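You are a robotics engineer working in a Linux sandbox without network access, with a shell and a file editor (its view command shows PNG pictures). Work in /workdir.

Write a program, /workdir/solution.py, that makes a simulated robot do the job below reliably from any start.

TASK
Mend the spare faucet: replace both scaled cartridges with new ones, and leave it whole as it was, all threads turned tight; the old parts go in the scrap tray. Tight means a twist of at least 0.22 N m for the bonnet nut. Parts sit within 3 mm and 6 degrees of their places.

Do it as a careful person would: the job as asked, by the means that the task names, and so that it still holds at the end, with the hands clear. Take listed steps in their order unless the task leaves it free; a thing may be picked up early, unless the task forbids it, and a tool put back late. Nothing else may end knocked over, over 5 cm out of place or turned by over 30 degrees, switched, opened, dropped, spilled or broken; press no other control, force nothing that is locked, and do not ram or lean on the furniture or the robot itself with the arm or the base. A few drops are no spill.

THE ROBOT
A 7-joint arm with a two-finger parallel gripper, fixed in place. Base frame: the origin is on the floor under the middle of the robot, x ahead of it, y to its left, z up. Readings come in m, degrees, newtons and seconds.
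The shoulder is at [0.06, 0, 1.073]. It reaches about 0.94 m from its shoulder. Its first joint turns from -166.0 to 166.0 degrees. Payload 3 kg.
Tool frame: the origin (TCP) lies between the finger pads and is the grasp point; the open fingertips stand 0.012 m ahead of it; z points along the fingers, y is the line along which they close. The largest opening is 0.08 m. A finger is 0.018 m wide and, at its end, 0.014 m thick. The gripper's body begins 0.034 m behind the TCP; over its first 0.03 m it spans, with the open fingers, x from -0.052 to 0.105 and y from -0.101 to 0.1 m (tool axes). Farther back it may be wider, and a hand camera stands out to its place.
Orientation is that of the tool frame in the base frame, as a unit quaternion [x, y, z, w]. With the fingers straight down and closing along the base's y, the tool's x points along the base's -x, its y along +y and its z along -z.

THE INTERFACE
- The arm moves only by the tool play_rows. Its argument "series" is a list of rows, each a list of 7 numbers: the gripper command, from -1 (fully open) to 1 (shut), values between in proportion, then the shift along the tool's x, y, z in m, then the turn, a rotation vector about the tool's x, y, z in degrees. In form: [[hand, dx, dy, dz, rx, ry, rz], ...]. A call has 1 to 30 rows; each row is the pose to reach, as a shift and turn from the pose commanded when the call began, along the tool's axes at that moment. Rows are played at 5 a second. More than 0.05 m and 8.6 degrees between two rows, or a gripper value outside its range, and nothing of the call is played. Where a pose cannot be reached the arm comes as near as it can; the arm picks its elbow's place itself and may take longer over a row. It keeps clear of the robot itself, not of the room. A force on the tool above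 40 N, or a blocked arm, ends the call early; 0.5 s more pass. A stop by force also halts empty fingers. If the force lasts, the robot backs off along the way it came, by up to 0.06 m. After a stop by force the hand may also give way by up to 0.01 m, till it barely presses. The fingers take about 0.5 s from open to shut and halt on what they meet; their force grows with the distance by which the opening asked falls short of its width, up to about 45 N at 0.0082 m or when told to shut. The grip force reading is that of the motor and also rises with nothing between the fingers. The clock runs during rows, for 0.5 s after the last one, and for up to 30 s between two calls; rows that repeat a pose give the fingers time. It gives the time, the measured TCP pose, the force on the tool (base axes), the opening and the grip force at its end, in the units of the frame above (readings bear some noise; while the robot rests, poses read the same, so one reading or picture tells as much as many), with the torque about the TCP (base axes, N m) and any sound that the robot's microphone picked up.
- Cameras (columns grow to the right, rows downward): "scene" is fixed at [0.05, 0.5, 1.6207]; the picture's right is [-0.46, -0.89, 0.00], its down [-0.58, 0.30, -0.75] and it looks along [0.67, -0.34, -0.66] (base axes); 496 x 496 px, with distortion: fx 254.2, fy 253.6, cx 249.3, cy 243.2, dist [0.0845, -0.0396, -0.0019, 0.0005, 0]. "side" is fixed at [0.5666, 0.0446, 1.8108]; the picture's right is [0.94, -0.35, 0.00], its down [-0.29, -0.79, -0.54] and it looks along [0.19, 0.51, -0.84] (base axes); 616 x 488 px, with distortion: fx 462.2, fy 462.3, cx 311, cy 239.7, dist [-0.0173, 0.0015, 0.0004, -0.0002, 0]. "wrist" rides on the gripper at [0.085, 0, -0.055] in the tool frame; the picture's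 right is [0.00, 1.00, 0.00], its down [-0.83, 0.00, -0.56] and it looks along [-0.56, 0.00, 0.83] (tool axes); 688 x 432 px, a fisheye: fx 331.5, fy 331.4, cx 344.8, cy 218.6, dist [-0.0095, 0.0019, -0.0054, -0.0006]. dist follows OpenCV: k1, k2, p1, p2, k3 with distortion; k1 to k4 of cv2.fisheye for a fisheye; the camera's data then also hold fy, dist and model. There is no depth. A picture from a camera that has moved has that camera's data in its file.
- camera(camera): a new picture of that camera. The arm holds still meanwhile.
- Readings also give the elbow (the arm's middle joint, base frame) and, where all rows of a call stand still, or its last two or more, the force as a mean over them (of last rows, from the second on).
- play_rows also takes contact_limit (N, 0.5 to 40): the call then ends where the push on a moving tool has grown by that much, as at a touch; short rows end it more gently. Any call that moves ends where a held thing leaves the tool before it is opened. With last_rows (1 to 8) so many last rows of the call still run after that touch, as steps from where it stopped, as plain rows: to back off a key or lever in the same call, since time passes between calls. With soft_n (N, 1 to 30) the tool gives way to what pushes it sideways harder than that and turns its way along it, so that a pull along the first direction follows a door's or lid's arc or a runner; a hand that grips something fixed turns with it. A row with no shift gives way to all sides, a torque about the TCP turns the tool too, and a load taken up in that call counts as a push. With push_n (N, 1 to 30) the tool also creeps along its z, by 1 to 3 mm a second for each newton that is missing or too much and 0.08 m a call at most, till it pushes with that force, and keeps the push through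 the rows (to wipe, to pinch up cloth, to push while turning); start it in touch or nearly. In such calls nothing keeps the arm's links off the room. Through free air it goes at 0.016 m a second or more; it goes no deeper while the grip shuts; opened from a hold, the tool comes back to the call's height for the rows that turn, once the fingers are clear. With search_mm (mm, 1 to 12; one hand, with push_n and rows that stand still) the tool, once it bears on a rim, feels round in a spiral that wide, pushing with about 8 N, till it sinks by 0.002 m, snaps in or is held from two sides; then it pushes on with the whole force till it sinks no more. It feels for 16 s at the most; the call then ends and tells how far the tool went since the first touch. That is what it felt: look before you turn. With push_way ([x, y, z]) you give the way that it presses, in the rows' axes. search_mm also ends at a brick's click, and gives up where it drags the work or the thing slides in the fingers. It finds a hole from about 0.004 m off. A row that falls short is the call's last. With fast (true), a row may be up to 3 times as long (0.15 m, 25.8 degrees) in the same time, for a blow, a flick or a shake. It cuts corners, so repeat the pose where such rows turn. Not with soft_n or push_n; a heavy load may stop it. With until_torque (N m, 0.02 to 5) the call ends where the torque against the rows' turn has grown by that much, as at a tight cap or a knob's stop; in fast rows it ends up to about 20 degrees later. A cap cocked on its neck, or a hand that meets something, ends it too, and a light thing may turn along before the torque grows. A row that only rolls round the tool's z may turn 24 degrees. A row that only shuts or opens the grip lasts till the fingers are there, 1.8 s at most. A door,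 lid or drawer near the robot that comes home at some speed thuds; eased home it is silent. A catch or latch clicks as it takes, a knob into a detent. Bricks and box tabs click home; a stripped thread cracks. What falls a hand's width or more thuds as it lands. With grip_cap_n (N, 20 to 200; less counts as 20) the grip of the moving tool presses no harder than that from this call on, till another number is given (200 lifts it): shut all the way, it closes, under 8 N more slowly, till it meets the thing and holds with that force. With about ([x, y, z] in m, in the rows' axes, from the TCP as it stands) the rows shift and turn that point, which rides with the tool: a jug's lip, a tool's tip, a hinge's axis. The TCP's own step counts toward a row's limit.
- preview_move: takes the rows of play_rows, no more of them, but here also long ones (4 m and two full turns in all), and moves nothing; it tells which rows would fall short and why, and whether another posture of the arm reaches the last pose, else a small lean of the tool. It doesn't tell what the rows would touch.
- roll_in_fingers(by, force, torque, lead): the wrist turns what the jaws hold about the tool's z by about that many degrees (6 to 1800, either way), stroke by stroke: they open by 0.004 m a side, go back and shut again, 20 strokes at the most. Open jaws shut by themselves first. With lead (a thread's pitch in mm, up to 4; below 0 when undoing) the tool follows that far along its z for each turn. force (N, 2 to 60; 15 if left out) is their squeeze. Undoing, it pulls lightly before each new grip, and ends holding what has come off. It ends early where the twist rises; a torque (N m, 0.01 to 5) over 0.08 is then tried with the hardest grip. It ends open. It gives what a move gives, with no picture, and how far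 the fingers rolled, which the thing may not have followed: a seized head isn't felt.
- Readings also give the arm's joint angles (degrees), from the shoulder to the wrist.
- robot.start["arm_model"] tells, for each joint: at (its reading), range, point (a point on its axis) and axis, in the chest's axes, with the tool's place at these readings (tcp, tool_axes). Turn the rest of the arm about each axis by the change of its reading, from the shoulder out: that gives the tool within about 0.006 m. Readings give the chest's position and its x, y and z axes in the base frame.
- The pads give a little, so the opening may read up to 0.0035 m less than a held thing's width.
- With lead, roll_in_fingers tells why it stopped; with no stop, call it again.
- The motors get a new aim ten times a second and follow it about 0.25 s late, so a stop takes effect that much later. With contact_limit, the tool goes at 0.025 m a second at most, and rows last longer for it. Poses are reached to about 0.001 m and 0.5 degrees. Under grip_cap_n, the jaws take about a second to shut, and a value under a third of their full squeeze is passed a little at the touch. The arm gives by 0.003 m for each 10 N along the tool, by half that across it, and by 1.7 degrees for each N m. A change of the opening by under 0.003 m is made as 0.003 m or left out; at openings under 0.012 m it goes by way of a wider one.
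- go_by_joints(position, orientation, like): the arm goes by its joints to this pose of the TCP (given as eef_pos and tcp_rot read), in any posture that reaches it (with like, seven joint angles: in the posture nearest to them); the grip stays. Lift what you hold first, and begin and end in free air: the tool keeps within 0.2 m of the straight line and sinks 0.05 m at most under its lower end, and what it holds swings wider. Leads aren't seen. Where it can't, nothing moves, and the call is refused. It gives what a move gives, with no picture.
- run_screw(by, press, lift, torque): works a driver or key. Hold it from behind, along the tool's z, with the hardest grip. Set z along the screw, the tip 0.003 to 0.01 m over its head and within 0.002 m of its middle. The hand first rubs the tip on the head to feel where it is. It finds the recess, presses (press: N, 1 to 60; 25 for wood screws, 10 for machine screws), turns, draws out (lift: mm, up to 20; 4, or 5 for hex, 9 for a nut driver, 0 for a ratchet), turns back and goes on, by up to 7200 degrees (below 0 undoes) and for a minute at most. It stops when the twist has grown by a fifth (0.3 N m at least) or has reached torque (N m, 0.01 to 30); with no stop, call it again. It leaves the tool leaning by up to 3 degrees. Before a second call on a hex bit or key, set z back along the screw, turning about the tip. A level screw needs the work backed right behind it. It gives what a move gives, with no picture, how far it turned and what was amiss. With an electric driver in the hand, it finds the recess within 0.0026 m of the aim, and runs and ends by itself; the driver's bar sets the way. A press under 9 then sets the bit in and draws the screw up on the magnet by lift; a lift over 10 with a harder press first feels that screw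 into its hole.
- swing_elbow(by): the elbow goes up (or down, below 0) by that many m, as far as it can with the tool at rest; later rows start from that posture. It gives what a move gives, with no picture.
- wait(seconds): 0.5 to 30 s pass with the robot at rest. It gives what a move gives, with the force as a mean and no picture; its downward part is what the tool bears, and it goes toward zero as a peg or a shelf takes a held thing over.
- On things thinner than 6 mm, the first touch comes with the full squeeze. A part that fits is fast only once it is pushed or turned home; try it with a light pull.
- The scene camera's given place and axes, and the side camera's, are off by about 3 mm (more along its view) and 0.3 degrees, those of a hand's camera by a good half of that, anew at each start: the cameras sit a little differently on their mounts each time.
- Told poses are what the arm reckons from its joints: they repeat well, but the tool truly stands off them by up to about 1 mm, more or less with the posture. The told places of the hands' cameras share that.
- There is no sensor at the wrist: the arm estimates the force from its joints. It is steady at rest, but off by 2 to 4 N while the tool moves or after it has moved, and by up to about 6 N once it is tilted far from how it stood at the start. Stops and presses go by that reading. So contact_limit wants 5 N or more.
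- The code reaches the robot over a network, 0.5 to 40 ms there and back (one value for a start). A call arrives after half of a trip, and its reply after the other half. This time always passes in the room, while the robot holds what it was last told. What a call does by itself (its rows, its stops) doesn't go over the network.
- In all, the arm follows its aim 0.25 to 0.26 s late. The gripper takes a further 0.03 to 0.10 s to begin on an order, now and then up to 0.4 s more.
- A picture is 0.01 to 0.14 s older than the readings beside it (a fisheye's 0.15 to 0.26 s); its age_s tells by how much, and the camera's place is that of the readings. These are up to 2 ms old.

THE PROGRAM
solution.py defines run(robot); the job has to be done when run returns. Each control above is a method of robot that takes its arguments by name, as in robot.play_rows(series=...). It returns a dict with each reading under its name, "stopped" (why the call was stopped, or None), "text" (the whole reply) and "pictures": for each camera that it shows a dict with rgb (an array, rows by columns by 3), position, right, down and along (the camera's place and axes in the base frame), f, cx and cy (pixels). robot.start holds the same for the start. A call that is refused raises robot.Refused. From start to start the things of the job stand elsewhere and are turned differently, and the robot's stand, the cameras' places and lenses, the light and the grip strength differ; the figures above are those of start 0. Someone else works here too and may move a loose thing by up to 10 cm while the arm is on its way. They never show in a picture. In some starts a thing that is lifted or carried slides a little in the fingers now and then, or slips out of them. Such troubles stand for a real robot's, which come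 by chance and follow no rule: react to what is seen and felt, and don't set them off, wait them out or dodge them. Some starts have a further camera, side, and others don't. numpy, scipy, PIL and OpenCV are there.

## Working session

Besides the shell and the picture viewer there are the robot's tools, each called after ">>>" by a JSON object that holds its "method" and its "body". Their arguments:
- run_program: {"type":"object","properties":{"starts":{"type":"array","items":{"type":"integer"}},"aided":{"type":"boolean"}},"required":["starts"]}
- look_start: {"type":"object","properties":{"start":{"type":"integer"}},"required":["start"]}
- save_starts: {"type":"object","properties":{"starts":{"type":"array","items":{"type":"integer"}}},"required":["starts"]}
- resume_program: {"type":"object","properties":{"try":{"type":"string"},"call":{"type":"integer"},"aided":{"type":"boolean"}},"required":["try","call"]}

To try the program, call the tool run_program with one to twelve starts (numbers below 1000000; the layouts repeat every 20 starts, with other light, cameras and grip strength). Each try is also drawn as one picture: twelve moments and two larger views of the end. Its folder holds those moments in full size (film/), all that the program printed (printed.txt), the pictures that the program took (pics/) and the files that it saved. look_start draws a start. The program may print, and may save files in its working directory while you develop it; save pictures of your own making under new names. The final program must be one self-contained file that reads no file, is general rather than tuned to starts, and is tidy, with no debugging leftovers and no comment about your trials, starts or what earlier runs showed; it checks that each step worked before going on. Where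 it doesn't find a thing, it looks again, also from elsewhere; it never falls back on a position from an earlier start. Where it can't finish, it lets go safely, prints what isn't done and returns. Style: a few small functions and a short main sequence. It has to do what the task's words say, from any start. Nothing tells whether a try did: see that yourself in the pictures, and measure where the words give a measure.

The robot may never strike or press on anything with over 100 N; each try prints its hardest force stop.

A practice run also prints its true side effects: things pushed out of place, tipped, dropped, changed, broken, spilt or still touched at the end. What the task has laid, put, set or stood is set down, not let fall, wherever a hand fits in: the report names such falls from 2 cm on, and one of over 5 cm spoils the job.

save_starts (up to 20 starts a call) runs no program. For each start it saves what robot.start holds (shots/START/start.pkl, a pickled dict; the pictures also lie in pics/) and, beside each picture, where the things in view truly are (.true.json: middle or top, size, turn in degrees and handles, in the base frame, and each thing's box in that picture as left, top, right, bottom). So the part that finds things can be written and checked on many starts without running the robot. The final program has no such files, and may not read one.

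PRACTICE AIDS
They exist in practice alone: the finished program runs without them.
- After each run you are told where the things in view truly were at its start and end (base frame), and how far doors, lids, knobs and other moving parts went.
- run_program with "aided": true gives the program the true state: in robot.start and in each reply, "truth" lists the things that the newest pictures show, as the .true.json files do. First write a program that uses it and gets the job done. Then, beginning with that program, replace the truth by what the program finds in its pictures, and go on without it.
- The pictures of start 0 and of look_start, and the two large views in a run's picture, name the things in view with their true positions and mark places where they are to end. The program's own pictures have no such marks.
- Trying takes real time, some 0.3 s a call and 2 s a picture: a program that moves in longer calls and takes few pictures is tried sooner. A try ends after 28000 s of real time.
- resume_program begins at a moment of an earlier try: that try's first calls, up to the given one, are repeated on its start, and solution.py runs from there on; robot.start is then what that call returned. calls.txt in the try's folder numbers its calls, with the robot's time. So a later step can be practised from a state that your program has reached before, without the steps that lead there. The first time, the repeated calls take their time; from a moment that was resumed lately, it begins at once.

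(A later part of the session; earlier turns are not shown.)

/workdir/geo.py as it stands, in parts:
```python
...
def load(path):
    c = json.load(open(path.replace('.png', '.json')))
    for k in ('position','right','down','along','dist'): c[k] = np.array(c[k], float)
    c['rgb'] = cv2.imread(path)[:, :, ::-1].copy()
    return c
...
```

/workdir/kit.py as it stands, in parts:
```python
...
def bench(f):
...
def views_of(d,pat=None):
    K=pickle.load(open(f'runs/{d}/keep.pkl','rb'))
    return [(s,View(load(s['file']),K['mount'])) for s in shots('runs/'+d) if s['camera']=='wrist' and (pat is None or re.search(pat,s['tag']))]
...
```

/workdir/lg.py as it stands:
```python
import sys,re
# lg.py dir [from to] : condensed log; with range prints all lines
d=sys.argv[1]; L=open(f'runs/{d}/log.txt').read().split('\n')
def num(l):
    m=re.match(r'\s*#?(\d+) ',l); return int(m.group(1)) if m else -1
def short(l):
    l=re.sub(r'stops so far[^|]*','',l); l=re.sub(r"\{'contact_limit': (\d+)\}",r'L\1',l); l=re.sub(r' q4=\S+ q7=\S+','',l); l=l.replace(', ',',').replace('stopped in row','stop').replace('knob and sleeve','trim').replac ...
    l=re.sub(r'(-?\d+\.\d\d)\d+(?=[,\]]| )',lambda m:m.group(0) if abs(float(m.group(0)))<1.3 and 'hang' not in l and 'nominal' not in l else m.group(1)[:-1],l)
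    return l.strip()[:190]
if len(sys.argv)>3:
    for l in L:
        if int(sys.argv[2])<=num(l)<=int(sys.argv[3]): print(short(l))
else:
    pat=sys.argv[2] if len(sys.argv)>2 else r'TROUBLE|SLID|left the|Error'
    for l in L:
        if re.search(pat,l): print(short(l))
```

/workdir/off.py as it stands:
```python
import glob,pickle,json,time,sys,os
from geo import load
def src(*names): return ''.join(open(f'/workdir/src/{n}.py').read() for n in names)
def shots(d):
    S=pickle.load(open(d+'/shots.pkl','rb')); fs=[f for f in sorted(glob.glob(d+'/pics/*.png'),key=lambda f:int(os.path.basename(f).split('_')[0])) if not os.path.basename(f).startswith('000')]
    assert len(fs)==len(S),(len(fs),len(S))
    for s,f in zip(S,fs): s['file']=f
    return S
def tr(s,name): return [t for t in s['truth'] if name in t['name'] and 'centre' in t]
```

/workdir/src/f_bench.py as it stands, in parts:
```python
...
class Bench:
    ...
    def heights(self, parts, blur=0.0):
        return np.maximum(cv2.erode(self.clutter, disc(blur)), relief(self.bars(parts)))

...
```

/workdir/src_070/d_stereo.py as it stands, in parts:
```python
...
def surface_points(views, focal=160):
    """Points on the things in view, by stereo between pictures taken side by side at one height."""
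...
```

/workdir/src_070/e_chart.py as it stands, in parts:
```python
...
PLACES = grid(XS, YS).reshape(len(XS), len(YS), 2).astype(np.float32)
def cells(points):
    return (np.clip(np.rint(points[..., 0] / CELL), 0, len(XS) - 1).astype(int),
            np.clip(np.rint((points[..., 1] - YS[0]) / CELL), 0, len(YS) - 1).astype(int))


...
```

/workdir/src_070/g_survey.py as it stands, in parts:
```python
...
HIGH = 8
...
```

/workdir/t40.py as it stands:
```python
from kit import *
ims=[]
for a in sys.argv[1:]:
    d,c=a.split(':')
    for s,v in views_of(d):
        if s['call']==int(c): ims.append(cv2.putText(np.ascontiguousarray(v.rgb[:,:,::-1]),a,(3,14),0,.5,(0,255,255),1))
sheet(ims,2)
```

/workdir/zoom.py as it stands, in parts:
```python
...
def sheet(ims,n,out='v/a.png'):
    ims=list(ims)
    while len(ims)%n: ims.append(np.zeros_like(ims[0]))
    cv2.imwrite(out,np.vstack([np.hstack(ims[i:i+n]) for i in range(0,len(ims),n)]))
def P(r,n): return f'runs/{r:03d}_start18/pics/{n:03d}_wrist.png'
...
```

>>> {"method": "run_program", "body": {"starts": [572,573,574,575,576,577,578,579,580,581,582,583]}}

```text
start 572: the program ran to its end; ended at 823 s after 450 calls; force stops 0; side effects: none; picture: runs/070_start572/film.png
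truly, at the start (base frame, m): spare faucet middle [0.433, 0.504, 0.919], turned -84.0 degrees; brass cartridge middle [0.498, 0.692, 0.9], turned -96.0 degrees; trim sleeve middle [0.454, 0.582, 0.928], turned -84.0 degrees; brass cartridge middle [0.57, 0.381, 0.894], turned -172.0 degrees; trim sleeve middle [0.471, 0.433, 0.928], turned -84.0 degrees; hot knob middle [0.454, 0.582, 0.968], turned -84.0 degrees; cold knob middle [0.471, 0.433, 0.968], turned -84.0 degrees; scrap tray top [0.436, 0.29, 0.864], turned -98.0 degrees; scrap tray middle [0.436, 0.29, 0.872], turned -98.0 degrees
truly, at the end (base frame, m): spare faucet middle [0.433, 0.504, 0.919], turned -83.0 degrees; brass cartridge middle [0.454, 0.583, 0.94], turned -71.0 degrees; trim sleeve middle [0.454, 0.583, 0.928], turned -79.0 degrees; brass cartridge middle [0.471, 0.433, 0.94], turned -175.0 degrees; trim sleeve middle [0.471, 0.434, 0.928], turned -85.0 degrees; hot knob middle [0.454, 0.582, 0.968], turned -80.0 degrees; cold knob middle [0.471, 0.433, 0.968], turned -86.0 degrees; scaled cartridge middle [0.443, 0.288, 0.898], turned -83.0 degrees; scaled cartridge middle [0.48, 0.295, 0.898], turned -145.0 degrees; scrap tray top [0.437, 0.29, 0.864], turned -98.0 degrees; scrap tray middle [0.437, 0.29, 0.872], turned -98.0 degrees; glass blending bowl middle [0.662, 0.422, 0.885], turned -90.0 degrees; salt crock middle [0.668, 0.285, 0.898], turned -90.0 degrees; vitamin tablet middle [0.626, 0.624, 0.867], turned -90.0 degrees; tablet press middle [0.702, 0.531, 0.886], turned -91.0 degrees; cartridge holder middle [0.526, 0.689, 0.871], turned -96.0 degrees
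truly, parts that move: saturday morning lid turns from 0 (shut) to 110 (open) degrees: -0 at the start, -0 to -0 on the way, -0 at the end; friday morning lid turns from 0 (shut) to 110 (open) degrees: -0 at the start, -0 to -0 on the way, -0 at the end; tablet press lever turns from 0 (shut) to 95 (open) degrees: 95 at the start, 95 to 95 on the way, 95 at the end; top right bench drawer slides from 0 (shut) to 359 (open) mm: 0 at the start, 0 to 0 on the way, 0 at the end
Both cartridges are replaced.
cpu 47

start 573: the program ran to its end; ended at 1460 s after 768 calls; force stops 0; side effects: none; picture: runs/070_start573/film.png
truly, at the start (base frame, m): spare faucet middle [0.596, 0.455, 0.919], turned -77.0 degrees; brass cartridge middle [0.631, 0.695, 0.9], turned -98.0 degrees; trim sleeve middle [0.608, 0.534, 0.928], turned -77.0 degrees; brass cartridge middle [0.572, 0.649, 0.894], turned 2.0 degrees; trim sleeve middle [0.643, 0.388, 0.928], turned -77.0 degrees; hot knob middle [0.608, 0.534, 0.968], turned -77.0 degrees; cold knob middle [0.643, 0.388, 0.968], turned -77.0 degrees; scrap tray top [0.596, 0.243, 0.864], turned -91.0 degrees
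truly, at the end (base frame, m): spare faucet middle [0.596, 0.455, 0.919], turned -77.0 degrees; brass cartridge middle [0.608, 0.535, 0.94], turned -62.0 degrees; trim sleeve middle [0.608, 0.535, 0.928], turned -77.0 degrees; brass cartridge middle [0.643, 0.39, 0.94], turned -4.0 degrees; trim sleeve middle [0.54, 0.348, 0.882], turned -77.0 degrees; hot knob middle [0.608, 0.535, 0.968], turned -77.0 degrees; bonnet nut middle [0.722, 0.281, 0.873], turned -32.0 degrees; cold knob middle [0.54, 0.348, 0.921], turned -77.0 degrees; scaled cartridge middle [0.6, 0.242, 0.898], turned -76.0 degrees; scaled cartridge middle [0.645, 0.228, 0.898], turned -79.0 degrees; scrap tray top [0.596, 0.243, 0.864], turned -91.0 degrees; salt crock middle [0.818, 0.235, 0.898], turned -90.0 degrees; glass blending bowl middle [0.812, 0.372, 0.885], turned -90.0 degrees; scrap tray middle [0.596, 0.243, 0.872], turned -91.0 degrees; salt scoop middle [0.925, 0.323, 0.87], turned -90.0 degrees; tablet press middle [0.85, 0.48, 0.886], turned -90.0 degrees
truly, parts that move: tablet press lever turns from 0 (shut) to 95 (open) degrees: 95 at the start, 95 to 95 on the way, 95 at the end; saturday morning lid turns from 0 (shut) to 110 (open) degrees: -0 at the start, -0 to -0 on the way, -0 at the end; top right bench drawer slides from 0 (shut) to 359 (open) mm: 0 at the start, 0 to 0 on the way, 0 at the end; friday morning lid turns from 0 (shut) to 110 (open) degrees: -0 at the start, -0 to -0 on the way, -0 at the end; thursday morning lid turns from 0 (shut) to 110 (open) degrees: -0 at the start, -0 to -0 on the way, -0 at the end; wednesday morning lid turns from 0 (shut) to 110 (open) degrees: -0 at the start, -0 to -0 on the way, -0 at the end; tuesday morning lid turns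 from 0 (shut) to 110 (open) degrees: -0 at the start, -0 to -0 on the way, -0 at the end; mirror dimmer turns from 0 (shut) to 120 (open) degrees: 0 at the start, 0 to 0 on the way, 0 at the end
Trouble with the bonnet nut: the bonnet nut is not where it should be.
Trouble with the bonnet nut: the bonnet nut is not where it should be.
Trouble with the bonnet nut: the bonnet nut is not where it should be.
Trouble with the bonnet nut: the bonnet nut is not where it should be.
Trouble with the bonnet nut: the bonnet nut is not where it should be.
Trouble with the bonnet nut: the bonnet nut is not where it should be.
Trouble with the bonnet nut: the bonnet nut is not where it should be.
Trouble with the bonnet nut: the hand was held up on its way.
Trouble with the bonnet nut: the bonnet nut is not where it should be.
Trouble with the bonnet nut: the fingers did not get down to the bonnet nut.
Trouble with the bonnet nut: the bonnet nut is not where it should be.
Not mended: the cold side, because the bonnet nut could not be dealt with.
cpu 357

start 574: the program ran to its end; ended at 989 s after 524 calls; force stops 1, the hardest at 40 N; side effects: none; picture: runs/070_start574/film.png
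truly, at the start (base frame, m): spare faucet middle [0.565, 0.457, 0.919], turned -73.0 degrees; brass cartridge middle [0.494, 0.672, 0.894], turned -77.0 degrees; trim sleeve middle [0.572, 0.537, 0.928], turned -73.0 degrees; brass cartridge middle [0.679, 0.653, 0.894], turned -16.0 degrees; trim sleeve middle [0.616, 0.394, 0.928], turned -73.0 degrees; hot knob middle [0.572, 0.537, 0.968], turned -73.0 degrees; cold knob middle [0.616, 0.394, 0.968], turned -73.0 degrees; scrap tray top [0.565, 0.233, 0.864], turned -94.0 degrees; scrap tray middle [0.565, 0.233, 0.872], turned -94.0 degrees
truly, at the end (base frame, m): spare faucet middle [0.565, 0.456, 0.919], turned -73.0 degrees; brass cartridge middle [0.615, 0.394, 0.94], turned -80.0 degrees; trim sleeve middle [0.571, 0.537, 0.928], turned -72.0 degrees; brass cartridge middle [0.572, 0.537, 0.94], turned -19.0 degrees; trim sleeve middle [0.616, 0.394, 0.928], turned -73.0 degrees; hot knob middle [0.572, 0.537, 0.968], turned -73.0 degrees; cold knob middle [0.615, 0.393, 0.968], turned -73.0 degrees; scaled cartridge middle [0.57, 0.227, 0.898], turned -71.0 degrees; scaled cartridge middle [0.525, 0.25, 0.898], turned -75.0 degrees; scrap tray top [0.565, 0.233, 0.864], turned -94.0 degrees; glass blending bowl middle [0.762, 0.372, 0.885], turned -90.0 degrees; scrap tray middle [0.565, 0.233, 0.872], turned -94.0 degrees; salt crock middle [0.768, 0.235, 0.898], turned -90.0 degrees; tablet press middle [0.8, 0.48, 0.886], turned -90.0 degrees; vitamin tablet middle [0.726, 0.574, 0.867], turned -90.0 degrees; tablet press lever middle [0.893, 0.48, 1.017], turned to 95.0 degrees (shut 0.0, open 95.0)
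truly, parts that move: tablet press lever turns from 0 (shut) to 95 (open) degrees: 95 at the start, 95 to 95 on the way, 95 at the end; makeup mirror head turns from 0 (shut) to 35 (open) degrees: -0 at the start, -0 to -0 on the way, -0 at the end; saturday morning lid turns from 0 (shut) to 110 (open) degrees: -0 at the start, -0 to -0 on the way, -0 at the end; friday morning lid turns from 0 (shut) to 110 (open) degrees: -0 at the start, -0 to -0 on the way, -0 at the end; top right bench drawer slides from 0 (shut) to 359 (open) mm: 0 at the start, 0 to 0 on the way, 0 at the end; thursday morning lid turns from 0 (shut) to 110 (open) degrees: -0 at the start, -0 to -0 on the way, -0 at the end; wednesday morning lid turns from 0 (shut) to 110 (open) degrees: -0 at the start, -0 to -0 on the way, -0 at the end
Trouble with the new cartridge: the hand was held up on its way.
Both cartridges are replaced.
cpu 82

start 575: the program ran to its end; ended at 1279 s after 701 calls; force stops 0; side effects: none; picture: runs/070_start575/film.png
truly, at the start (base frame, m): spare faucet middle [0.562, 0.344, 0.919], turned -90.0 degrees; brass cartridge middle [0.517, 0.544, 0.894], turned 34.0 degrees; trim sleeve middle [0.592, 0.419, 0.928], turned -90.0 degrees; brass cartridge middle [0.466, 0.582, 0.894], turned -33.0 degrees; trim sleeve middle [0.591, 0.269, 0.928], turned -90.0 degrees; hot knob middle [0.592, 0.419, 0.968], turned -90.0 degrees; cold knob middle [0.591, 0.269, 0.968], turned -90.0 degrees; scrap tray top [0.517, 0.126, 0.864], turned -84.0 degrees
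truly, at the end (base frame, m): spare faucet middle [0.561, 0.344, 0.919], turned -90.0 degrees; trim sleeve middle [0.592, 0.419, 0.928], turned -91.0 degrees; brass cartridge middle [0.59, 0.268, 0.94], turned -33.0 degrees; trim sleeve middle [0.591, 0.269, 0.928], turned -90.0 degrees; hot knob middle [0.591, 0.419, 0.968], turned -91.0 degrees; cold knob middle [0.59, 0.269, 0.968], turned -90.0 degrees; scaled cartridge middle [0.525, 0.122, 0.898], turned -89.0 degrees; scaled cartridge middle [0.488, 0.101, 0.898], turned -112.0 degrees; scrap tray top [0.517, 0.126, 0.864], turned -84.0 degrees; glass blending bowl middle [0.762, 0.272, 0.885], turned -90.0 degrees; scrap tray middle [0.517, 0.126, 0.872], turned -84.0 degrees; salt crock middle [0.768, 0.135, 0.898], turned -90.0 degrees; tablet press middle [0.8, 0.38, 0.886], turned -90.0 degrees; vitamin tablet middle [0.726, 0.474, 0.867], turned -90.0 degrees; tablet press lever middle [0.893, 0.38, 1.017], turned to 95.0 degrees (shut 0.0, open 95.0); calcium tablet middle [0.754, 0.474, 0.867], turned -90.0 degrees
truly, parts that move: tablet press lever turns from 0 (shut) to 95 (open) degrees: 95 at the start, 95 to 95 on the way, 95 at the end; saturday morning lid turns from 0 (shut) to 110 (open) degrees: -0 at the start, -0 to -0 on the way, -0 at the end; friday morning lid turns from 0 (shut) to 110 (open) degrees: -0 at the start, -0 to -0 on the way, -0 at the end; top right bench drawer slides from 0 (shut) to 359 (open) mm: 0 at the start, 0 to 0 on the way, 0 at the end; thursday morning lid turns from 0 (shut) to 110 (open) degrees: -0 at the start, -0 to -0 on the way, -0 at the end; wednesday morning lid turns from 0 (shut) to 110 (open) degrees: -0 at the start, -0 to -0 on the way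, -0 at the end; mirror dimmer turns from 0 (shut) to 120 (open) degrees: 0 at the start, 0 to 0 on the way, 0 at the end
Trouble with the bonnet nut: the bonnet nut is not where it should be.
Trouble with the bonnet nut: the bonnet nut is not where it should be.
Trouble with the bonnet nut: the bonnet nut is not where it should be.
Trouble with the bonnet nut: the bonnet nut is not where it should be.
Trouble with the bonnet nut: the bonnet nut is not where it should be.
Trouble with the bonnet nut: the bonnet nut is not where it should be.
Trouble with the bonnet nut: the bonnet nut is not where it should be.
Both cartridges are replaced.
cpu 241

start 576: the program ran to its end; ended at 840 s after 474 calls; force stops 0; side effects: none; picture: runs/070_start576/film.png
truly, at the start (base frame, m): spare faucet middle [0.568, 0.462, 0.919], turned -102.0 degrees; brass cartridge middle [0.596, 0.647, 0.9], turned -78.0 degrees; trim sleeve middle [0.613, 0.529, 0.928], turned -102.0 degrees; brass cartridge middle [0.469, 0.678, 0.894], turned -6.0 degrees; trim sleeve middle [0.582, 0.382, 0.928], turned -102.0 degrees; hot knob middle [0.613, 0.529, 0.968], turned -102.0 degrees; cold knob middle [0.582, 0.382, 0.968], turned -102.0 degrees; scrap tray top [0.566, 0.238, 0.864], turned -90.0 degrees; scrap tray middle [0.566, 0.238, 0.872], turned -90.0 degrees
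truly, at the end (base frame, m): spare faucet middle [0.569, 0.461, 0.919], turned -102.0 degrees; brass cartridge middle [0.614, 0.528, 0.94], turned -77.0 degrees; trim sleeve middle [0.614, 0.53, 0.928], turned -102.0 degrees; brass cartridge middle [0.583, 0.382, 0.94], turned -5.0 degrees; trim sleeve middle [0.583, 0.382, 0.928], turned -101.0 degrees; hot knob middle [0.614, 0.529, 0.968], turned -102.0 degrees; cold knob middle [0.582, 0.382, 0.968], turned -102.0 degrees; scaled cartridge middle [0.569, 0.235, 0.898], turned -101.0 degrees; scaled cartridge middle [0.615, 0.25, 0.898], turned -124.0 degrees; scrap tray top [0.566, 0.238, 0.864], turned -90.0 degrees; scrap tray middle [0.566, 0.238, 0.872], turned -90.0 degrees; glass blending bowl middle [0.762, 0.372, 0.885], turned -90.0 degrees; salt crock middle [0.768, 0.235, 0.898], turned -90.0 degrees; vitamin tablet middle [0.726, 0.574, 0.867], turned -90.0 degrees; tablet press middle [0.8, 0.48, 0.886], turned -90.0 degrees; calcium tablet middle [0.754, 0.574, 0.867], turned -90.0 degrees
truly, parts that move: tablet press lever turns from 0 (shut) to 95 (open) degrees: 95 at the start, 95 to 95 on the way, 95 at the end; saturday morning lid turns from 0 (shut) to 110 (open) degrees: -0 at the start, -0 to -0 on the way, -0 at the end; friday morning lid turns from 0 (shut) to 110 (open) degrees: -0 at the start, -0 to -0 on the way, -0 at the end; top right bench drawer slides from 0 (shut) to 359 (open) mm: 0 at the start, 0 to 0 on the way, 0 at the end; thursday morning lid turns from 0 (shut) to 110 (open) degrees: -0 at the start, -0 to -0 on the way, -0 at the end
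Both cartridges are replaced.
cpu 50

start 577: the program ran to its end; ended at 811 s after 446 calls; force stops 0; side effects: none; picture: runs/070_start577/film.png
truly, at the start (base frame, m): spare faucet middle [0.524, 0.46, 0.919], turned -92.0 degrees; brass cartridge middle [0.526, 0.644, 0.9], turned -105.0 degrees; trim sleeve middle [0.556, 0.534, 0.928], turned -92.0 degrees; brass cartridge middle [0.654, 0.338, 0.894], turned 147.0 degrees; trim sleeve middle [0.551, 0.384, 0.928], turned -92.0 degrees; hot knob middle [0.556, 0.534, 0.968], turned -92.0 degrees; cold knob middle [0.551, 0.384, 0.968], turned -92.0 degrees; scrap tray top [0.608, 0.229, 0.864], turned -86.0 degrees; scrap tray middle [0.608, 0.229, 0.872], turned -86.0 degrees
truly, at the end (base frame, m): spare faucet middle [0.524, 0.46, 0.919], turned -92.0 degrees; brass cartridge middle [0.556, 0.535, 0.94], turned -50.0 degrees; trim sleeve middle [0.556, 0.535, 0.928], turned -90.0 degrees; brass cartridge middle [0.551, 0.384, 0.94], turned 147.0 degrees; trim sleeve middle [0.552, 0.384, 0.928], turned -88.0 degrees; hot knob middle [0.556, 0.534, 0.968], turned -91.0 degrees; cold knob middle [0.551, 0.384, 0.968], turned -86.0 degrees; scaled cartridge middle [0.614, 0.228, 0.898], turned -88.0 degrees; scaled cartridge middle [0.57, 0.206, 0.898], turned -93.0 degrees; scrap tray top [0.608, 0.229, 0.864], turned -86.0 degrees; scrap tray middle [0.608, 0.229, 0.872], turned -86.0 degrees; glass blending bowl middle [0.762, 0.372, 0.885], turned -90.0 degrees; salt crock middle [0.768, 0.235, 0.898], turned -90.0 degrees; cartridge holder middle [0.553, 0.637, 0.871], turned -105.0 degrees; vitamin tablet middle [0.726, 0.574, 0.867], turned -90.0 degrees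; tablet press middle [0.8, 0.48, 0.886], turned -90.0 degrees
truly, parts that move: saturday morning lid turns from 0 (shut) to 110 (open) degrees: -0 at the start, -0 to -0 on the way, -0 at the end; friday morning lid turns from 0 (shut) to 110 (open) degrees: -0 at the start, -0 to -0 on the way, -0 at the end; top right bench drawer slides from 0 (shut) to 359 (open) mm: 0 at the start, 0 to 0 on the way, 0 at the end; tablet press lever turns from 0 (shut) to 95 (open) degrees: 95 at the start, 95 to 95 on the way, 95 at the end; thursday morning lid turns from 0 (shut) to 110 (open) degrees: -0 at the start, -0 to -0 on the way, -0 at the end
Both cartridges are replaced.
cpu 54

start 578: the program ran to its end; ended at 817 s after 436 calls; force stops 0; side effects: none; picture: runs/070_start578/film.png
truly, at the start (base frame, m): spare faucet middle [0.475, 0.342, 0.919], turned -91.0 degrees; brass cartridge middle [0.44, 0.527, 0.894], turned 126.0 degrees; trim sleeve middle [0.506, 0.417, 0.928], turned -91.0 degrees; brass cartridge middle [0.623, 0.443, 0.894], turned -165.0 degrees; trim sleeve middle [0.503, 0.267, 0.928], turned -91.0 degrees; hot knob middle [0.506, 0.417, 0.968], turned -91.0 degrees; cold knob middle [0.503, 0.267, 0.968], turned -91.0 degrees; scrap tray top [0.47, 0.13, 0.864], turned -80.0 degrees; scrap tray middle [0.47, 0.13, 0.872], turned -80.0 degrees; glass blending bowl middle [0.712, 0.272, 0.885], turned -90.0 degrees; salt crock middle [0.718, 0.135, 0.898], turned -90.0 degrees
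truly, at the end (base frame, m): spare faucet middle [0.474, 0.342, 0.919], turned -92.0 degrees; brass cartridge middle [0.502, 0.267, 0.94], turned 125.0 degrees; trim sleeve middle [0.506, 0.418, 0.928], turned -91.0 degrees; brass cartridge middle [0.506, 0.417, 0.94], turned -166.0 degrees; trim sleeve middle [0.501, 0.266, 0.928], turned -96.0 degrees; hot knob middle [0.506, 0.416, 0.968], turned -92.0 degrees; cold knob middle [0.502, 0.266, 0.968], turned -92.0 degrees; scaled cartridge middle [0.48, 0.13, 0.898], turned -90.0 degrees; scaled cartridge middle [0.442, 0.108, 0.898], turned -114.0 degrees; scrap tray top [0.47, 0.13, 0.864], turned -80.0 degrees; scrap tray middle [0.47, 0.13, 0.872], turned -80.0 degrees; glass blending bowl middle [0.712, 0.272, 0.885], turned -90.0 degrees; salt crock middle [0.718, 0.135, 0.898], turned -90.0 degrees; vitamin tablet middle [0.676, 0.474, 0.867], turned -90.0 degrees; tablet press middle [0.75, 0.38, 0.886], turned -90.0 degrees; cartridge holder middle [0.555, 0.545, 0.871], turned -90.0 degrees
truly, parts that move: saturday morning lid turns from 0 (shut) to 110 (open) degrees: -0 at the start, -0 to -0 on the way, -0 at the end; friday morning lid turns from 0 (shut) to 110 (open) degrees: -0 at the start, -0 to -0 on the way, -0 at the end; top right bench drawer slides from 0 (shut) to 359 (open) mm: 0 at the start, 0 to 0 on the way, 0 at the end; tablet press lever turns from 0 (shut) to 95 (open) degrees: 95 at the start, 95 to 95 on the way, 95 at the end; thursday morning lid turns from 0 (shut) to 110 (open) degrees: -0 at the start, -0 to -0 on the way, -0 at the end
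Both cartridges are replaced.
cpu 53

start 579: the program ran to its end; ended at 832 s after 464 calls; force stops 0; side effects: none; picture: runs/070_start579/film.png
truly, at the start (base frame, m): spare faucet middle [0.456, 0.489, 0.919], turned -90.0 degrees; brass cartridge middle [0.59, 0.61, 0.894], turned 154.0 degrees; trim sleeve middle [0.486, 0.563, 0.928], turned -90.0 degrees; brass cartridge middle [0.535, 0.643, 0.894], turned 95.0 degrees; trim sleeve middle [0.485, 0.413, 0.928], turned -90.0 degrees; hot knob middle [0.486, 0.563, 0.968], turned -90.0 degrees; cold knob middle [0.485, 0.413, 0.968], turned -90.0 degrees; scrap tray top [0.474, 0.269, 0.864], turned -92.0 degrees; scrap tray middle [0.474, 0.269, 0.872], turned -92.0 degrees
truly, at the end (base frame, m): spare faucet middle [0.456, 0.488, 0.919], turned -91.0 degrees; brass cartridge middle [0.485, 0.413, 0.94], turned 155.0 degrees; trim sleeve middle [0.488, 0.563, 0.928], turned -90.0 degrees; brass cartridge middle [0.487, 0.563, 0.94], turned 93.0 degrees; trim sleeve middle [0.486, 0.414, 0.928], turned -90.0 degrees; hot knob middle [0.487, 0.563, 0.968], turned -90.0 degrees; cold knob middle [0.485, 0.413, 0.968], turned -90.0 degrees; scaled cartridge middle [0.479, 0.265, 0.898], turned -89.0 degrees; scaled cartridge middle [0.435, 0.257, 0.898], turned -93.0 degrees; scrap tray top [0.474, 0.269, 0.864], turned -92.0 degrees; scrap tray middle [0.474, 0.269, 0.872], turned -92.0 degrees; glass blending bowl middle [0.712, 0.422, 0.885], turned -90.0 degrees; salt crock middle [0.718, 0.285, 0.898], turned -90.0 degrees; vitamin tablet middle [0.676, 0.624, 0.867], turned -90.0 degrees; cartridge holder middle [0.555, 0.695, 0.871], turned -90.0 degrees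; tablet press middle [0.75, 0.53, 0.886], turned -90.0 degrees
truly, parts that move: saturday morning lid turns from 0 (shut) to 110 (open) degrees: -0 at the start, -0 to -0 on the way, -0 at the end; top right bench drawer slides from 0 (shut) to 359 (open) mm: 0 at the start, 0 to 0 on the way, 0 at the end; friday morning lid turns from 0 (shut) to 110 (open) degrees: -0 at the start, -0 to -0 on the way, -0 at the end
Both cartridges are replaced.
cpu 50

start 580: the program ran to its end; ended at 857 s after 472 calls; force stops 0; side effects: none; picture: runs/070_start580/film.png
truly, at the start (base frame, m): spare faucet middle [0.606, 0.457, 0.919], turned -86.0 degrees; brass cartridge middle [0.648, 0.632, 0.9], turned -70.0 degrees; trim sleeve middle [0.63, 0.534, 0.928], turned -86.0 degrees; brass cartridge middle [0.701, 0.651, 0.9], turned -70.0 degrees; trim sleeve middle [0.641, 0.385, 0.928], turned -86.0 degrees; hot knob middle [0.63, 0.534, 0.968], turned -86.0 degrees; cold knob middle [0.641, 0.385, 0.968], turned -86.0 degrees; scrap tray top [0.636, 0.237, 0.864], turned -103.0 degrees
truly, at the end (base frame, m): spare faucet middle [0.606, 0.458, 0.919], turned -86.0 degrees; brass cartridge middle [0.631, 0.535, 0.94], turned -107.0 degrees; trim sleeve middle [0.631, 0.535, 0.928], turned -86.0 degrees; brass cartridge middle [0.641, 0.385, 0.94], turned -71.0 degrees; trim sleeve middle [0.642, 0.386, 0.928], turned -85.0 degrees; hot knob middle [0.63, 0.534, 0.968], turned -86.0 degrees; cold knob middle [0.641, 0.385, 0.968], turned -85.0 degrees; scaled cartridge middle [0.638, 0.236, 0.898], turned -84.0 degrees; scaled cartridge middle [0.684, 0.22, 0.898], turned -88.0 degrees; scrap tray top [0.636, 0.237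, 0.864], turned -103.0 degrees; scrap tray middle [0.636, 0.237, 0.872], turned -103.0 degrees; glass blending bowl middle [0.812, 0.372, 0.885], turned -90.0 degrees; salt crock middle [0.818, 0.235, 0.898], turned -90.0 degrees; vitamin tablet middle [0.776, 0.574, 0.867], turned -90.0 degrees; tablet press middle [0.85, 0.48, 0.886], turned -90.0 degrees; tablet press lever middle [0.943, 0.48, 1.017], turned to 95.0 degrees (shut 0.0, open 95.0)
truly, parts that move: tablet press lever turns from 0 (shut) to 95 (open) degrees: 95 at the start, 95 to 95 on the way, 95 at the end; saturday morning lid turns from 0 (shut) to 110 (open) degrees: -0 at the start, -0 to -0 on the way, -0 at the end; top right bench drawer slides from 0 (shut) to 359 (open) mm: 0 at the start, 0 to 0 on the way, 0 at the end; friday morning lid turns from 0 (shut) to 110 (open) degrees: -0 at the start, -0 to -0 on the way, -0 at the end; mirror dimmer turns from 0 (shut) to 120 (open) degrees: 0 at the start, 0 to 0 on the way, 0 at the end
Both cartridges are replaced.
cpu 53

start 581: the program ran to its end; ended at 847 s after 441 calls; force stops 0; side effects: none; picture: runs/070_start581/film.png
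truly, at the start (base frame, m): spare faucet middle [0.539, 0.362, 0.919], turned -99.0 degrees; brass cartridge middle [0.587, 0.596, 0.894], turned -35.0 degrees; trim sleeve middle [0.58, 0.432, 0.928], turned -99.0 degrees; brass cartridge middle [0.461, 0.533, 0.894], turned 79.0 degrees; trim sleeve middle [0.557, 0.283, 0.928], turned -99.0 degrees; hot knob middle [0.58, 0.432, 0.968], turned -99.0 degrees; cold knob middle [0.557, 0.283, 0.968], turned -99.0 degrees; scrap tray top [0.52, 0.154, 0.864], turned -88.0 degrees; scrap tray middle [0.52, 0.154, 0.872], turned -88.0 degrees
truly, at the end (base frame, m): spare faucet middle [0.539, 0.362, 0.919], turned -99.0 degrees; brass cartridge middle [0.557, 0.284, 0.94], turned -32.0 degrees; trim sleeve middle [0.581, 0.432, 0.928], turned -98.0 degrees; brass cartridge middle [0.581, 0.431, 0.94], turned 80.0 degrees; trim sleeve middle [0.557, 0.284, 0.928], turned -99.0 degrees; hot knob middle [0.58, 0.431, 0.968], turned -98.0 degrees; cold knob middle [0.557, 0.283, 0.968], turned -99.0 degrees; scaled cartridge middle [0.526, 0.152, 0.898], turned -99.0 degrees; scaled cartridge middle [0.488, 0.129, 0.898], turned -118.0 degrees; scrap tray top [0.52, 0.154, 0.864], turned -88.0 degrees; scrap tray middle [0.52, 0.154, 0.872], turned -88.0 degrees; glass blending bowl middle [0.762, 0.272, 0.885], turned -90.0 degrees; salt crock middle [0.768, 0.135, 0.898], turned -90.0 degrees; vitamin tablet middle [0.726, 0.474, 0.867], turned -90.0 degrees; cartridge holder middle [0.605, 0.545, 0.871], turned -90.0 degrees; tablet press middle [0.801, 0.381, 0.886], turned -90.0 degrees
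truly, parts that move: tablet press lever turns from 0 (shut) to 95 (open) degrees: 95 at the start, 95 to 95 on the way, 95 at the end; saturday morning lid turns from 0 (shut) to 110 (open) degrees: -0 at the start, -0 to -0 on the way, -0 at the end; friday morning lid turns from 0 (shut) to 110 (open) degrees: -0 at the start, -0 to -0 on the way, -0 at the end; thursday morning lid turns from 0 (shut) to 110 (open) degrees: -0 at the start, -0 to -0 on the way, -0 at the end; top right bench drawer slides from 0 (shut) to 359 (open) mm: 0 at the start, 0 to 0 on the way, 0 at the end; mirror dimmer turns from 0 (shut) to 120 (open) degrees: 0 at the start, 0 to 0 on the way, 0 at the end; wednesday morning lid turns from 0 (shut) to 110 (open) degrees: -0 at the start, -0 to -0 on the way, -0 at the end; tuesday morning lid turns from 0 (shut) to 110 (open) degrees: -0 at the start, -0 to -0 on the way, -0 at the end
Both cartridges are replaced.
cpu 52

start 582: the program ran to its end; ended at 848 s after 446 calls; force stops 0; side effects: none; picture: runs/070_start582/film.png
truly, at the start (base frame, m): spare faucet middle [0.458, 0.497, 0.919], turned -95.0 degrees; brass cartridge middle [0.58, 0.725, 0.894], turned 118.0 degrees; trim sleeve middle [0.495, 0.569, 0.928], turned -95.0 degrees; brass cartridge middle [0.351, 0.663, 0.894], turned 19.0 degrees; trim sleeve middle [0.481, 0.42, 0.928], turned -95.0 degrees; hot knob middle [0.495, 0.569, 0.968], turned -95.0 degrees; cold knob middle [0.481, 0.42, 0.968], turned -95.0 degrees; scrap tray top [0.478, 0.272, 0.864], turned -92.0 degrees; scrap tray middle [0.478, 0.272, 0.872], turned -92.0 degrees; salt crock middle [0.668, 0.285, 0.898], turned -90.0 degrees
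truly, at the end (base frame, m): spare faucet middle [0.458, 0.497, 0.919], turned -95.0 degrees; brass cartridge middle [0.481, 0.42, 0.94], turned 143.0 degrees; trim sleeve middle [0.496, 0.569, 0.928], turned -96.0 degrees; brass cartridge middle [0.495, 0.569, 0.94], turned 18.0 degrees; trim sleeve middle [0.482, 0.42, 0.928], turned -95.0 degrees; hot knob middle [0.495, 0.569, 0.968], turned -96.0 degrees; cold knob middle [0.481, 0.42, 0.968], turned -95.0 degrees; scaled cartridge middle [0.479, 0.272, 0.898], turned -92.0 degrees; scaled cartridge middle [0.443, 0.249, 0.898], turned -112.0 degrees; scrap tray top [0.478, 0.272, 0.864], turned -92.0 degrees; scrap tray middle [0.478, 0.272, 0.872], turned -92.0 degrees; glass blending bowl middle [0.662, 0.422, 0.885], turned -90.0 degrees; salt crock middle [0.668, 0.285, 0.898], turned -90.0 degrees; tablet press middle [0.7, 0.53, 0.886], turned -90.0 degrees; vitamin tablet middle [0.626, 0.624, 0.867], turned -90.0 degrees; tablet press lever middle [0.793, 0.53, 1.017], turned to 95.0 degrees (shut 0.0, open 95.0)
truly, parts that move: tablet press lever turns from 0 (shut) to 95 (open) degrees: 95 at the start, 95 to 95 on the way, 95 at the end; saturday morning lid turns from 0 (shut) to 110 (open) degrees: -0 at the start, -0 to -0 on the way, -0 at the end; top right bench drawer slides from 0 (shut) to 359 (open) mm: 0 at the start, 0 to 0 on the way, 0 at the end; friday morning lid turns from 0 (shut) to 110 (open) degrees: -0 at the start, -0 to -0 on the way, -0 at the end; thursday morning lid turns from 0 (shut) to 110 (open) degrees: -0 at the start, -0 to -0 on the way, -0 at the end
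Both cartridges are replaced.
cpu 52

start 583: the program ran to its end; ended at 848 s after 449 calls; force stops 0; side effects: none; picture: runs/070_start583/film.png
truly, at the start (base frame, m): spare faucet middle [0.478, 0.494, 0.919], turned -93.0 degrees; brass cartridge middle [0.408, 0.665, 0.894], turned -14.0 degrees; trim sleeve middle [0.512, 0.568, 0.928], turned -93.0 degrees; brass cartridge middle [0.624, 0.601, 0.894], turned -172.0 degrees; trim sleeve middle [0.504, 0.418, 0.928], turned -93.0 degrees; hot knob middle [0.512, 0.568, 0.968], turned -93.0 degrees; cold knob middle [0.504, 0.418, 0.968], turned -93.0 degrees; scrap tray top [0.467, 0.284, 0.864], turned -93.0 degrees
truly, at the end (base frame, m): spare faucet middle [0.478, 0.494, 0.919], turned -93.0 degrees; brass cartridge middle [0.504, 0.418, 0.94], turned -15.0 degrees; trim sleeve middle [0.511, 0.569, 0.928], turned -93.0 degrees; brass cartridge middle [0.511, 0.568, 0.94], turned -170.0 degrees; trim sleeve middle [0.504, 0.42, 0.928], turned -89.0 degrees; hot knob middle [0.511, 0.568, 0.968], turned -93.0 degrees; cold knob middle [0.504, 0.418, 0.968], turned -90.0 degrees; scaled cartridge middle [0.472, 0.28, 0.898], turned -93.0 degrees; scaled cartridge middle [0.518, 0.294, 0.898], turned -113.0 degrees; scrap tray top [0.467, 0.284, 0.864], turned -93.0 degrees; scrap tray middle [0.467, 0.284, 0.872], turned -93.0 degrees; glass blending bowl middle [0.712, 0.422, 0.885], turned -90.0 degrees; salt crock middle [0.718, 0.285, 0.898], turned -90.0 degrees; vitamin tablet middle [0.676, 0.624, 0.867], turned -90.0 degrees; tablet press middle [0.75, 0.53, 0.886], turned -90.0 degrees; cartridge holder middle [0.555, 0.695, 0.871], turned -90.0 degrees
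truly, parts that move: tablet press lever turns from 0 (shut) to 95 (open) degrees: 95 at the start, 95 to 95 on the way, 95 at the end; saturday morning lid turns from 0 (shut) to 110 (open) degrees: -0 at the start, -0 to -0 on the way, -0 at the end; top right bench drawer slides from 0 (shut) to 359 (open) mm: 0 at the start, 0 to 0 on the way, 0 at the end; friday morning lid turns from 0 (shut) to 110 (open) degrees: -0 at the start, -0 to -0 on the way, -0 at the end; thursday morning lid turns from 0 (shut) to 110 (open) degrees: -0 at the start, -0 to -0 on the way, -0 at the end
Both cartridges are replaced.
cpu 53
```

```bash
cd /workdir && python3 lg.py 070_start573 'TROUBLE|see bonnet|found|spot bonnet' | cut -c1-135 | head -48; echo; python3 lg.py 070_start574 'TROUBLE|passed its' | cut -c1-150
```

```text
#52 [86] see bonnet nut [0.6079,0.5353,0.9176,0.0,0.0] moved [0.1875,0.3125] match 0.7232
#91 [163] spot bonnet nut [0.5175,0.6025,0.8596,167.2,-0.1965] room 4 t0
#99 [177] see bonnet nut [0.5169,0.6025,0.8596,167.0,0.0] moved [-0.625,0.0] match 0.7992
#195 [375] see bonnet nut [0.517,0.6044,0.8596,167.0,0.0] moved [0.125,1.9] match 0.7782
#258 [502] see bonnet nut [0.6076,0.5353,0.9176,107.4,0.0] moved [-0.0625,-0.0625] match 0.6674
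#290 [555] see bonnet nut [0.6421,0.3896,0.9176,0.0,0.0] moved [-1.0625,1.3] match 0.6059
#329 [637] spot bonnet nut [0.72,0.2725,0.8596,159.8,-0.2393] room 3 t0
#337 [651] see bonnet nut [0.724,0.2877,0.8596,159.8,0.0] moved [4.0,15.1] match 0.0824
#337 [651] TROUBLE set bonnet nut the bonnet nut is not where it should be
#364 [689] found bonnet nut [0.7198,0.2723,0.8622,0.0,0.0,0.9814] [0.722,0.2709,0.8596,159.8,0.0,0.9589] [0.72,0.2723,0.8622,0.0,180.0,
#367 [711] see bonnet nut [0.7108,0.2571,0.8596,0.0,0.0] moved [-8.9,-15.1] match 0.0809
#367 [711] TROUBLE grasp bonnet nut the bonnet nut is not where it should be
#394 [748] found bonnet nut [0.72,0.272,0.8618,0.0,0.0,0.9778] [0.7218,0.2712,0.8596,0.0,0.0,0.9485] [0.7198,0.272,0.8618,0.0,180.0,0.6
#397 [770] see bonnet nut [0.7211,0.2809,0.8596,0.0,0.0] moved [1.0625,8.9] match 0.0928
#397 [770] TROUBLE grasp bonnet nut the bonnet nut is not where it should be
#424 [808] found bonnet nut [0.7188,0.2733,0.8641,0.0,0.0,0.9687] [0.7212,0.2716,0.8596,0.0,0.0,0.9384] [0.7188,0.2733,0.8645,0.0,180.0
#428 [833] see bonnet nut [0.722,0.2718,0.8596,0.0,0.0] moved [3.25,-1.4] match 0.5912
#435 [841] spot bonnet nut [0.7275,0.2875,0.8596,-10.1,-24.7] room 2 t0
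#442 [850] see bonnet nut [0.7265,0.2887,0.8596,-10.1,0.0] moved [-1.0,1.1875] match 0.7344
#499 [952] see bonnet nut [0.7135,0.2976,0.8596,-10.1,0.0] moved [-13.0,8.9] match 0.0817
#499 [952] TROUBLE grasp bonnet nut the bonnet nut is not where it should be
#526 [989] found bonnet nut [0.7264,0.2878,0.8596,-10.1,0.0,1.0111] [0.727,0.2877,0.8588,0.0,0.0,0.9855] [0.728,0.2875,0.857,0.0,180.0,
#529 [1010] see bonnet nut [0.7236,0.2876,0.8596,-10.1,0.0] moved [-2.75,-0.1875] match 0.7445
#536 [1019] spot bonnet nut [0.7275,0.2875,0.8596,179.8,20.1] room 2 t0
#544 [1028] see bonnet nut [0.7282,0.2869,0.8596,179.6,0.0] moved [0.6875,-0.625] match 0.8252
#547 [1031] see bonnet nut [0.7211,0.2829,0.8596,179.6,0.0] moved [-7.0,-3.9] match 0.0994
#547 [1031] TROUBLE grasp bonnet nut the bonnet nut is not where it should be
#574 [1069] found bonnet nut [0.7283,0.2885,0.8633,0.0,0.0,0.9887] [0.7303,0.2872,0.8596,179.6,0.0,0.986] [0.7283,0.2885,0.8637,0.0,180
#577 [1089] see bonnet nut [0.7261,0.3025,0.8596,0.0,0.0] moved [-2.1,14.0] match 0.0854
#577 [1089] TROUBLE grasp bonnet nut the bonnet nut is not where it should be
#604 [1126] found bonnet nut [0.7306,0.2875,0.8596,0.0,0.0,1.0156] [0.7303,0.2875,0.86,0.0,0.0,0.9888] [0.7298,0.2877,0.8611,0.0,180.0,
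#607 [1146] see bonnet nut [0.7163,0.3004,0.8596,0.0,0.0] moved [-14.25,12.8] match 0.097
#607 [1146] TROUBLE grasp bonnet nut the bonnet nut is not where it should be
#634 [1184] found bonnet nut [0.7293,0.2872,0.863,0.0,0.0,0.9604] [0.7295,0.287,0.8596,0.0,0.0,0.9454] [0.7293,0.2872,0.863,0.0,180.0,0
#645 [1229] TROUBLE grasp bonnet nut the hand was held up on its way
#672 [1264] found bonnet nut [0.7195,0.2577,0.8611,0.0,0.0,0.9531] [0.7199,0.2577,0.8596,0.0,0.0,0.9487] [0.7195,0.2577,0.8607,0.0,180.
#675 [1283] see bonnet nut [0.7055,0.2466,0.8596,0.0,0.0] moved [-14.0,-11.1] match 0.0892
#675 [1283] TROUBLE grasp bonnet nut the bonnet nut is not where it should be
#702 [1321] found bonnet nut [0.7204,0.2579,0.8596,0.0,0.0,0.976] [0.7205,0.2577,0.8592,0.0,0.0,0.9624] [0.7203,0.258,0.86,0.0,180.0,0.
#713 [1358] see bonnet nut [0.7215,0.2811,0.8596,0.0,0.0] moved [-4.0,-1.1875] match 0.6728
#716 [1362] TROUBLE grasp bonnet nut the fingers did not get down to the bonnet nut
#744 [1402] found bonnet nut [0.7246,0.2822,0.8596,0.0,0.0,0.9798] [0.725,0.282,0.8588,0.0,0.0,0.9642] [0.7235,0.2825,0.8622,0.0,180.0,
#748 [1427] see bonnet nut [0.728,0.2825,0.8596,0.0,0.0] moved [3.4,0.375] match 0.5305
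#754 [1434] spot bonnet nut [0.7275,0.28,0.8596,-5.2,-25.3] room 3 t0
#763 [1444] see bonnet nut [0.7287,0.2806,0.8596,-4.9,0.0] moved [1.8,0.5625] match 0.4686
#767 [1457] see bonnet nut [0.7177,0.2876,0.8596,-4.9,0.0] moved [-11.0,6.9] match 0.094
#767 [1457] TROUBLE grasp bonnet nut the bonnet nut is not where it should be

368 [688.7] push n=2  p=[0.6138,0.3934,0.9868] yaw=72.0 lean=-0.2 F=[-0.2,-0.7,-0.6] Mz=0.15 w=0.0 gf=0.1 stop 1: the force on the tool passed its lim
#368 [689] TROUBLE push the hand was held up on its way
```

```bash
cd /workdir && python3 lg.py 070_start575 'TROUBLE|spot bonnet' | cut -c1-110 | head -8; python3 t40.py 070_start573:337 070_start573:499 070_start573:442 070_start575:$(python3 lg.py 070_start575 TROUBLE | head -1 | sed 's/#\([0-9]*\).*/\1/')
```

```text
#95 [173] spot bonnet nut [0.6375,0.4975,0.8596,92.4,0.035] room 4 t0
#302 [558] spot bonnet nut [0.6675,0.1675,0.8596,158.7,0.2278] room 3 t0
#310 [572] TROUBLE set bonnet nut the bonnet nut is not where it should be
#341 [627] TROUBLE grasp bonnet nut the bonnet nut is not where it should be
#372 [683] TROUBLE grasp bonnet nut the bonnet nut is not where it should be
#403 [744] TROUBLE grasp bonnet nut the bonnet nut is not where it should be
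#441 [818] spot bonnet nut [0.6675,0.16,0.8596,178.8,15.1] room 4 t0
#505 [930] TROUBLE grasp bonnet nut the bonnet nut is not where it should be
```

View /workdir/v/a.png

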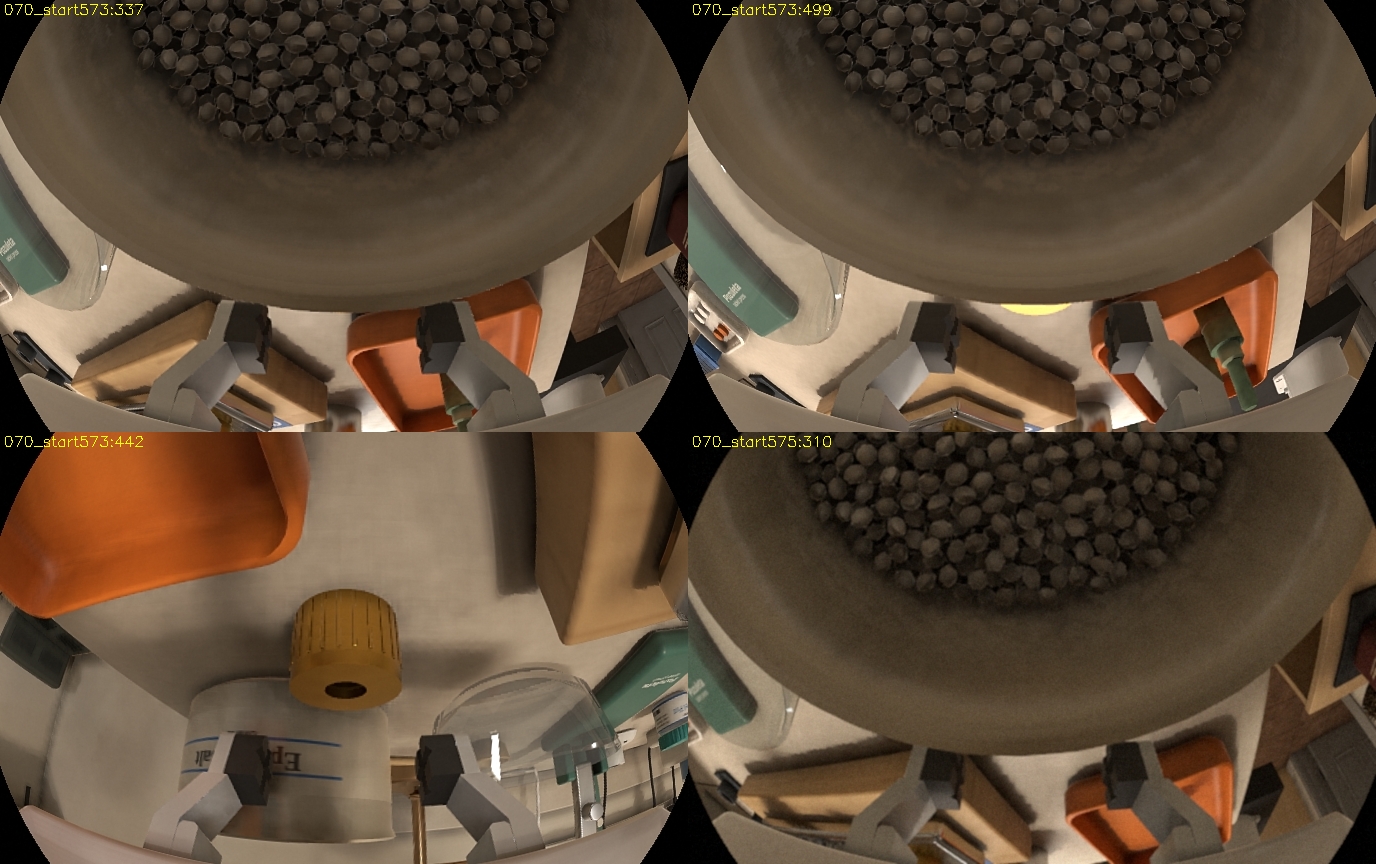

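```bash
cd /workdir && cat > t94.py <<'EOF'
from kit import *
import glob
bowls=pickle.load(open('v/bowls.pkl','rb'))
ims=[]; store={}
for d in ['070_start%d'%i for i in range(572,580)]+['064_start%d'%i for i in range(560,572)]:
    b=bench(f'runs/{d}/keep.pkl'); views=[v for s,v in views_of(d)]
    st=b.K['stations']; views=[v for s,v in views_of(d) if min(np.linalg.norm(st[:HIGH,:3]-s['at'],axis=1))<0.006][:8]
    store[d]=surface_points(views).astype(np.float32)
pickle.dump(store,open('v/pts.pkl','wb'))
EOF
time python3 t94.py; cat > t95.py <<'EOF'
from kit import *
bowls=pickle.load(open('v/bowls.pkl','rb')); P=pickle.load(open('v/pts.pkl','rb'))
def im(h,c):
    i,j=cells(c); h=h[i-50:i+50,j-40:j+60][::-1,::-1]
    return cv2.resize(cv2.applyColorMap(np.uint8(np.clip(h/0.1,0,1)*255),cv2.COLORMAP_TURBO),None,fx=2.4,fy=2.4,interpolation=0)
ims=[[],[]]
for d in ['070_start573','070_start575','070_start572','064_start560','064_start565']:
    b=bench(f'runs/{d}/keep.pkl'); c=np.r_[bowls[int(d[-3:])%20]+[0.006,-0.137],0]; p=P[d]
    raw=np.zeros(PLACES.shape[:2],np.float32); np.maximum.at(raw,cells(p),p[:,2]-b.floor)
    ims[0].append(im(raw,c)); ims[1].append(im(b.heights(b.parts)-b.floor,c))
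sheet(ims[0]+ims[1],5)
EOF
python3 t95.py
```

```text
real	3m4.913s
user	3m53.463s
sys	0m26.454s
```

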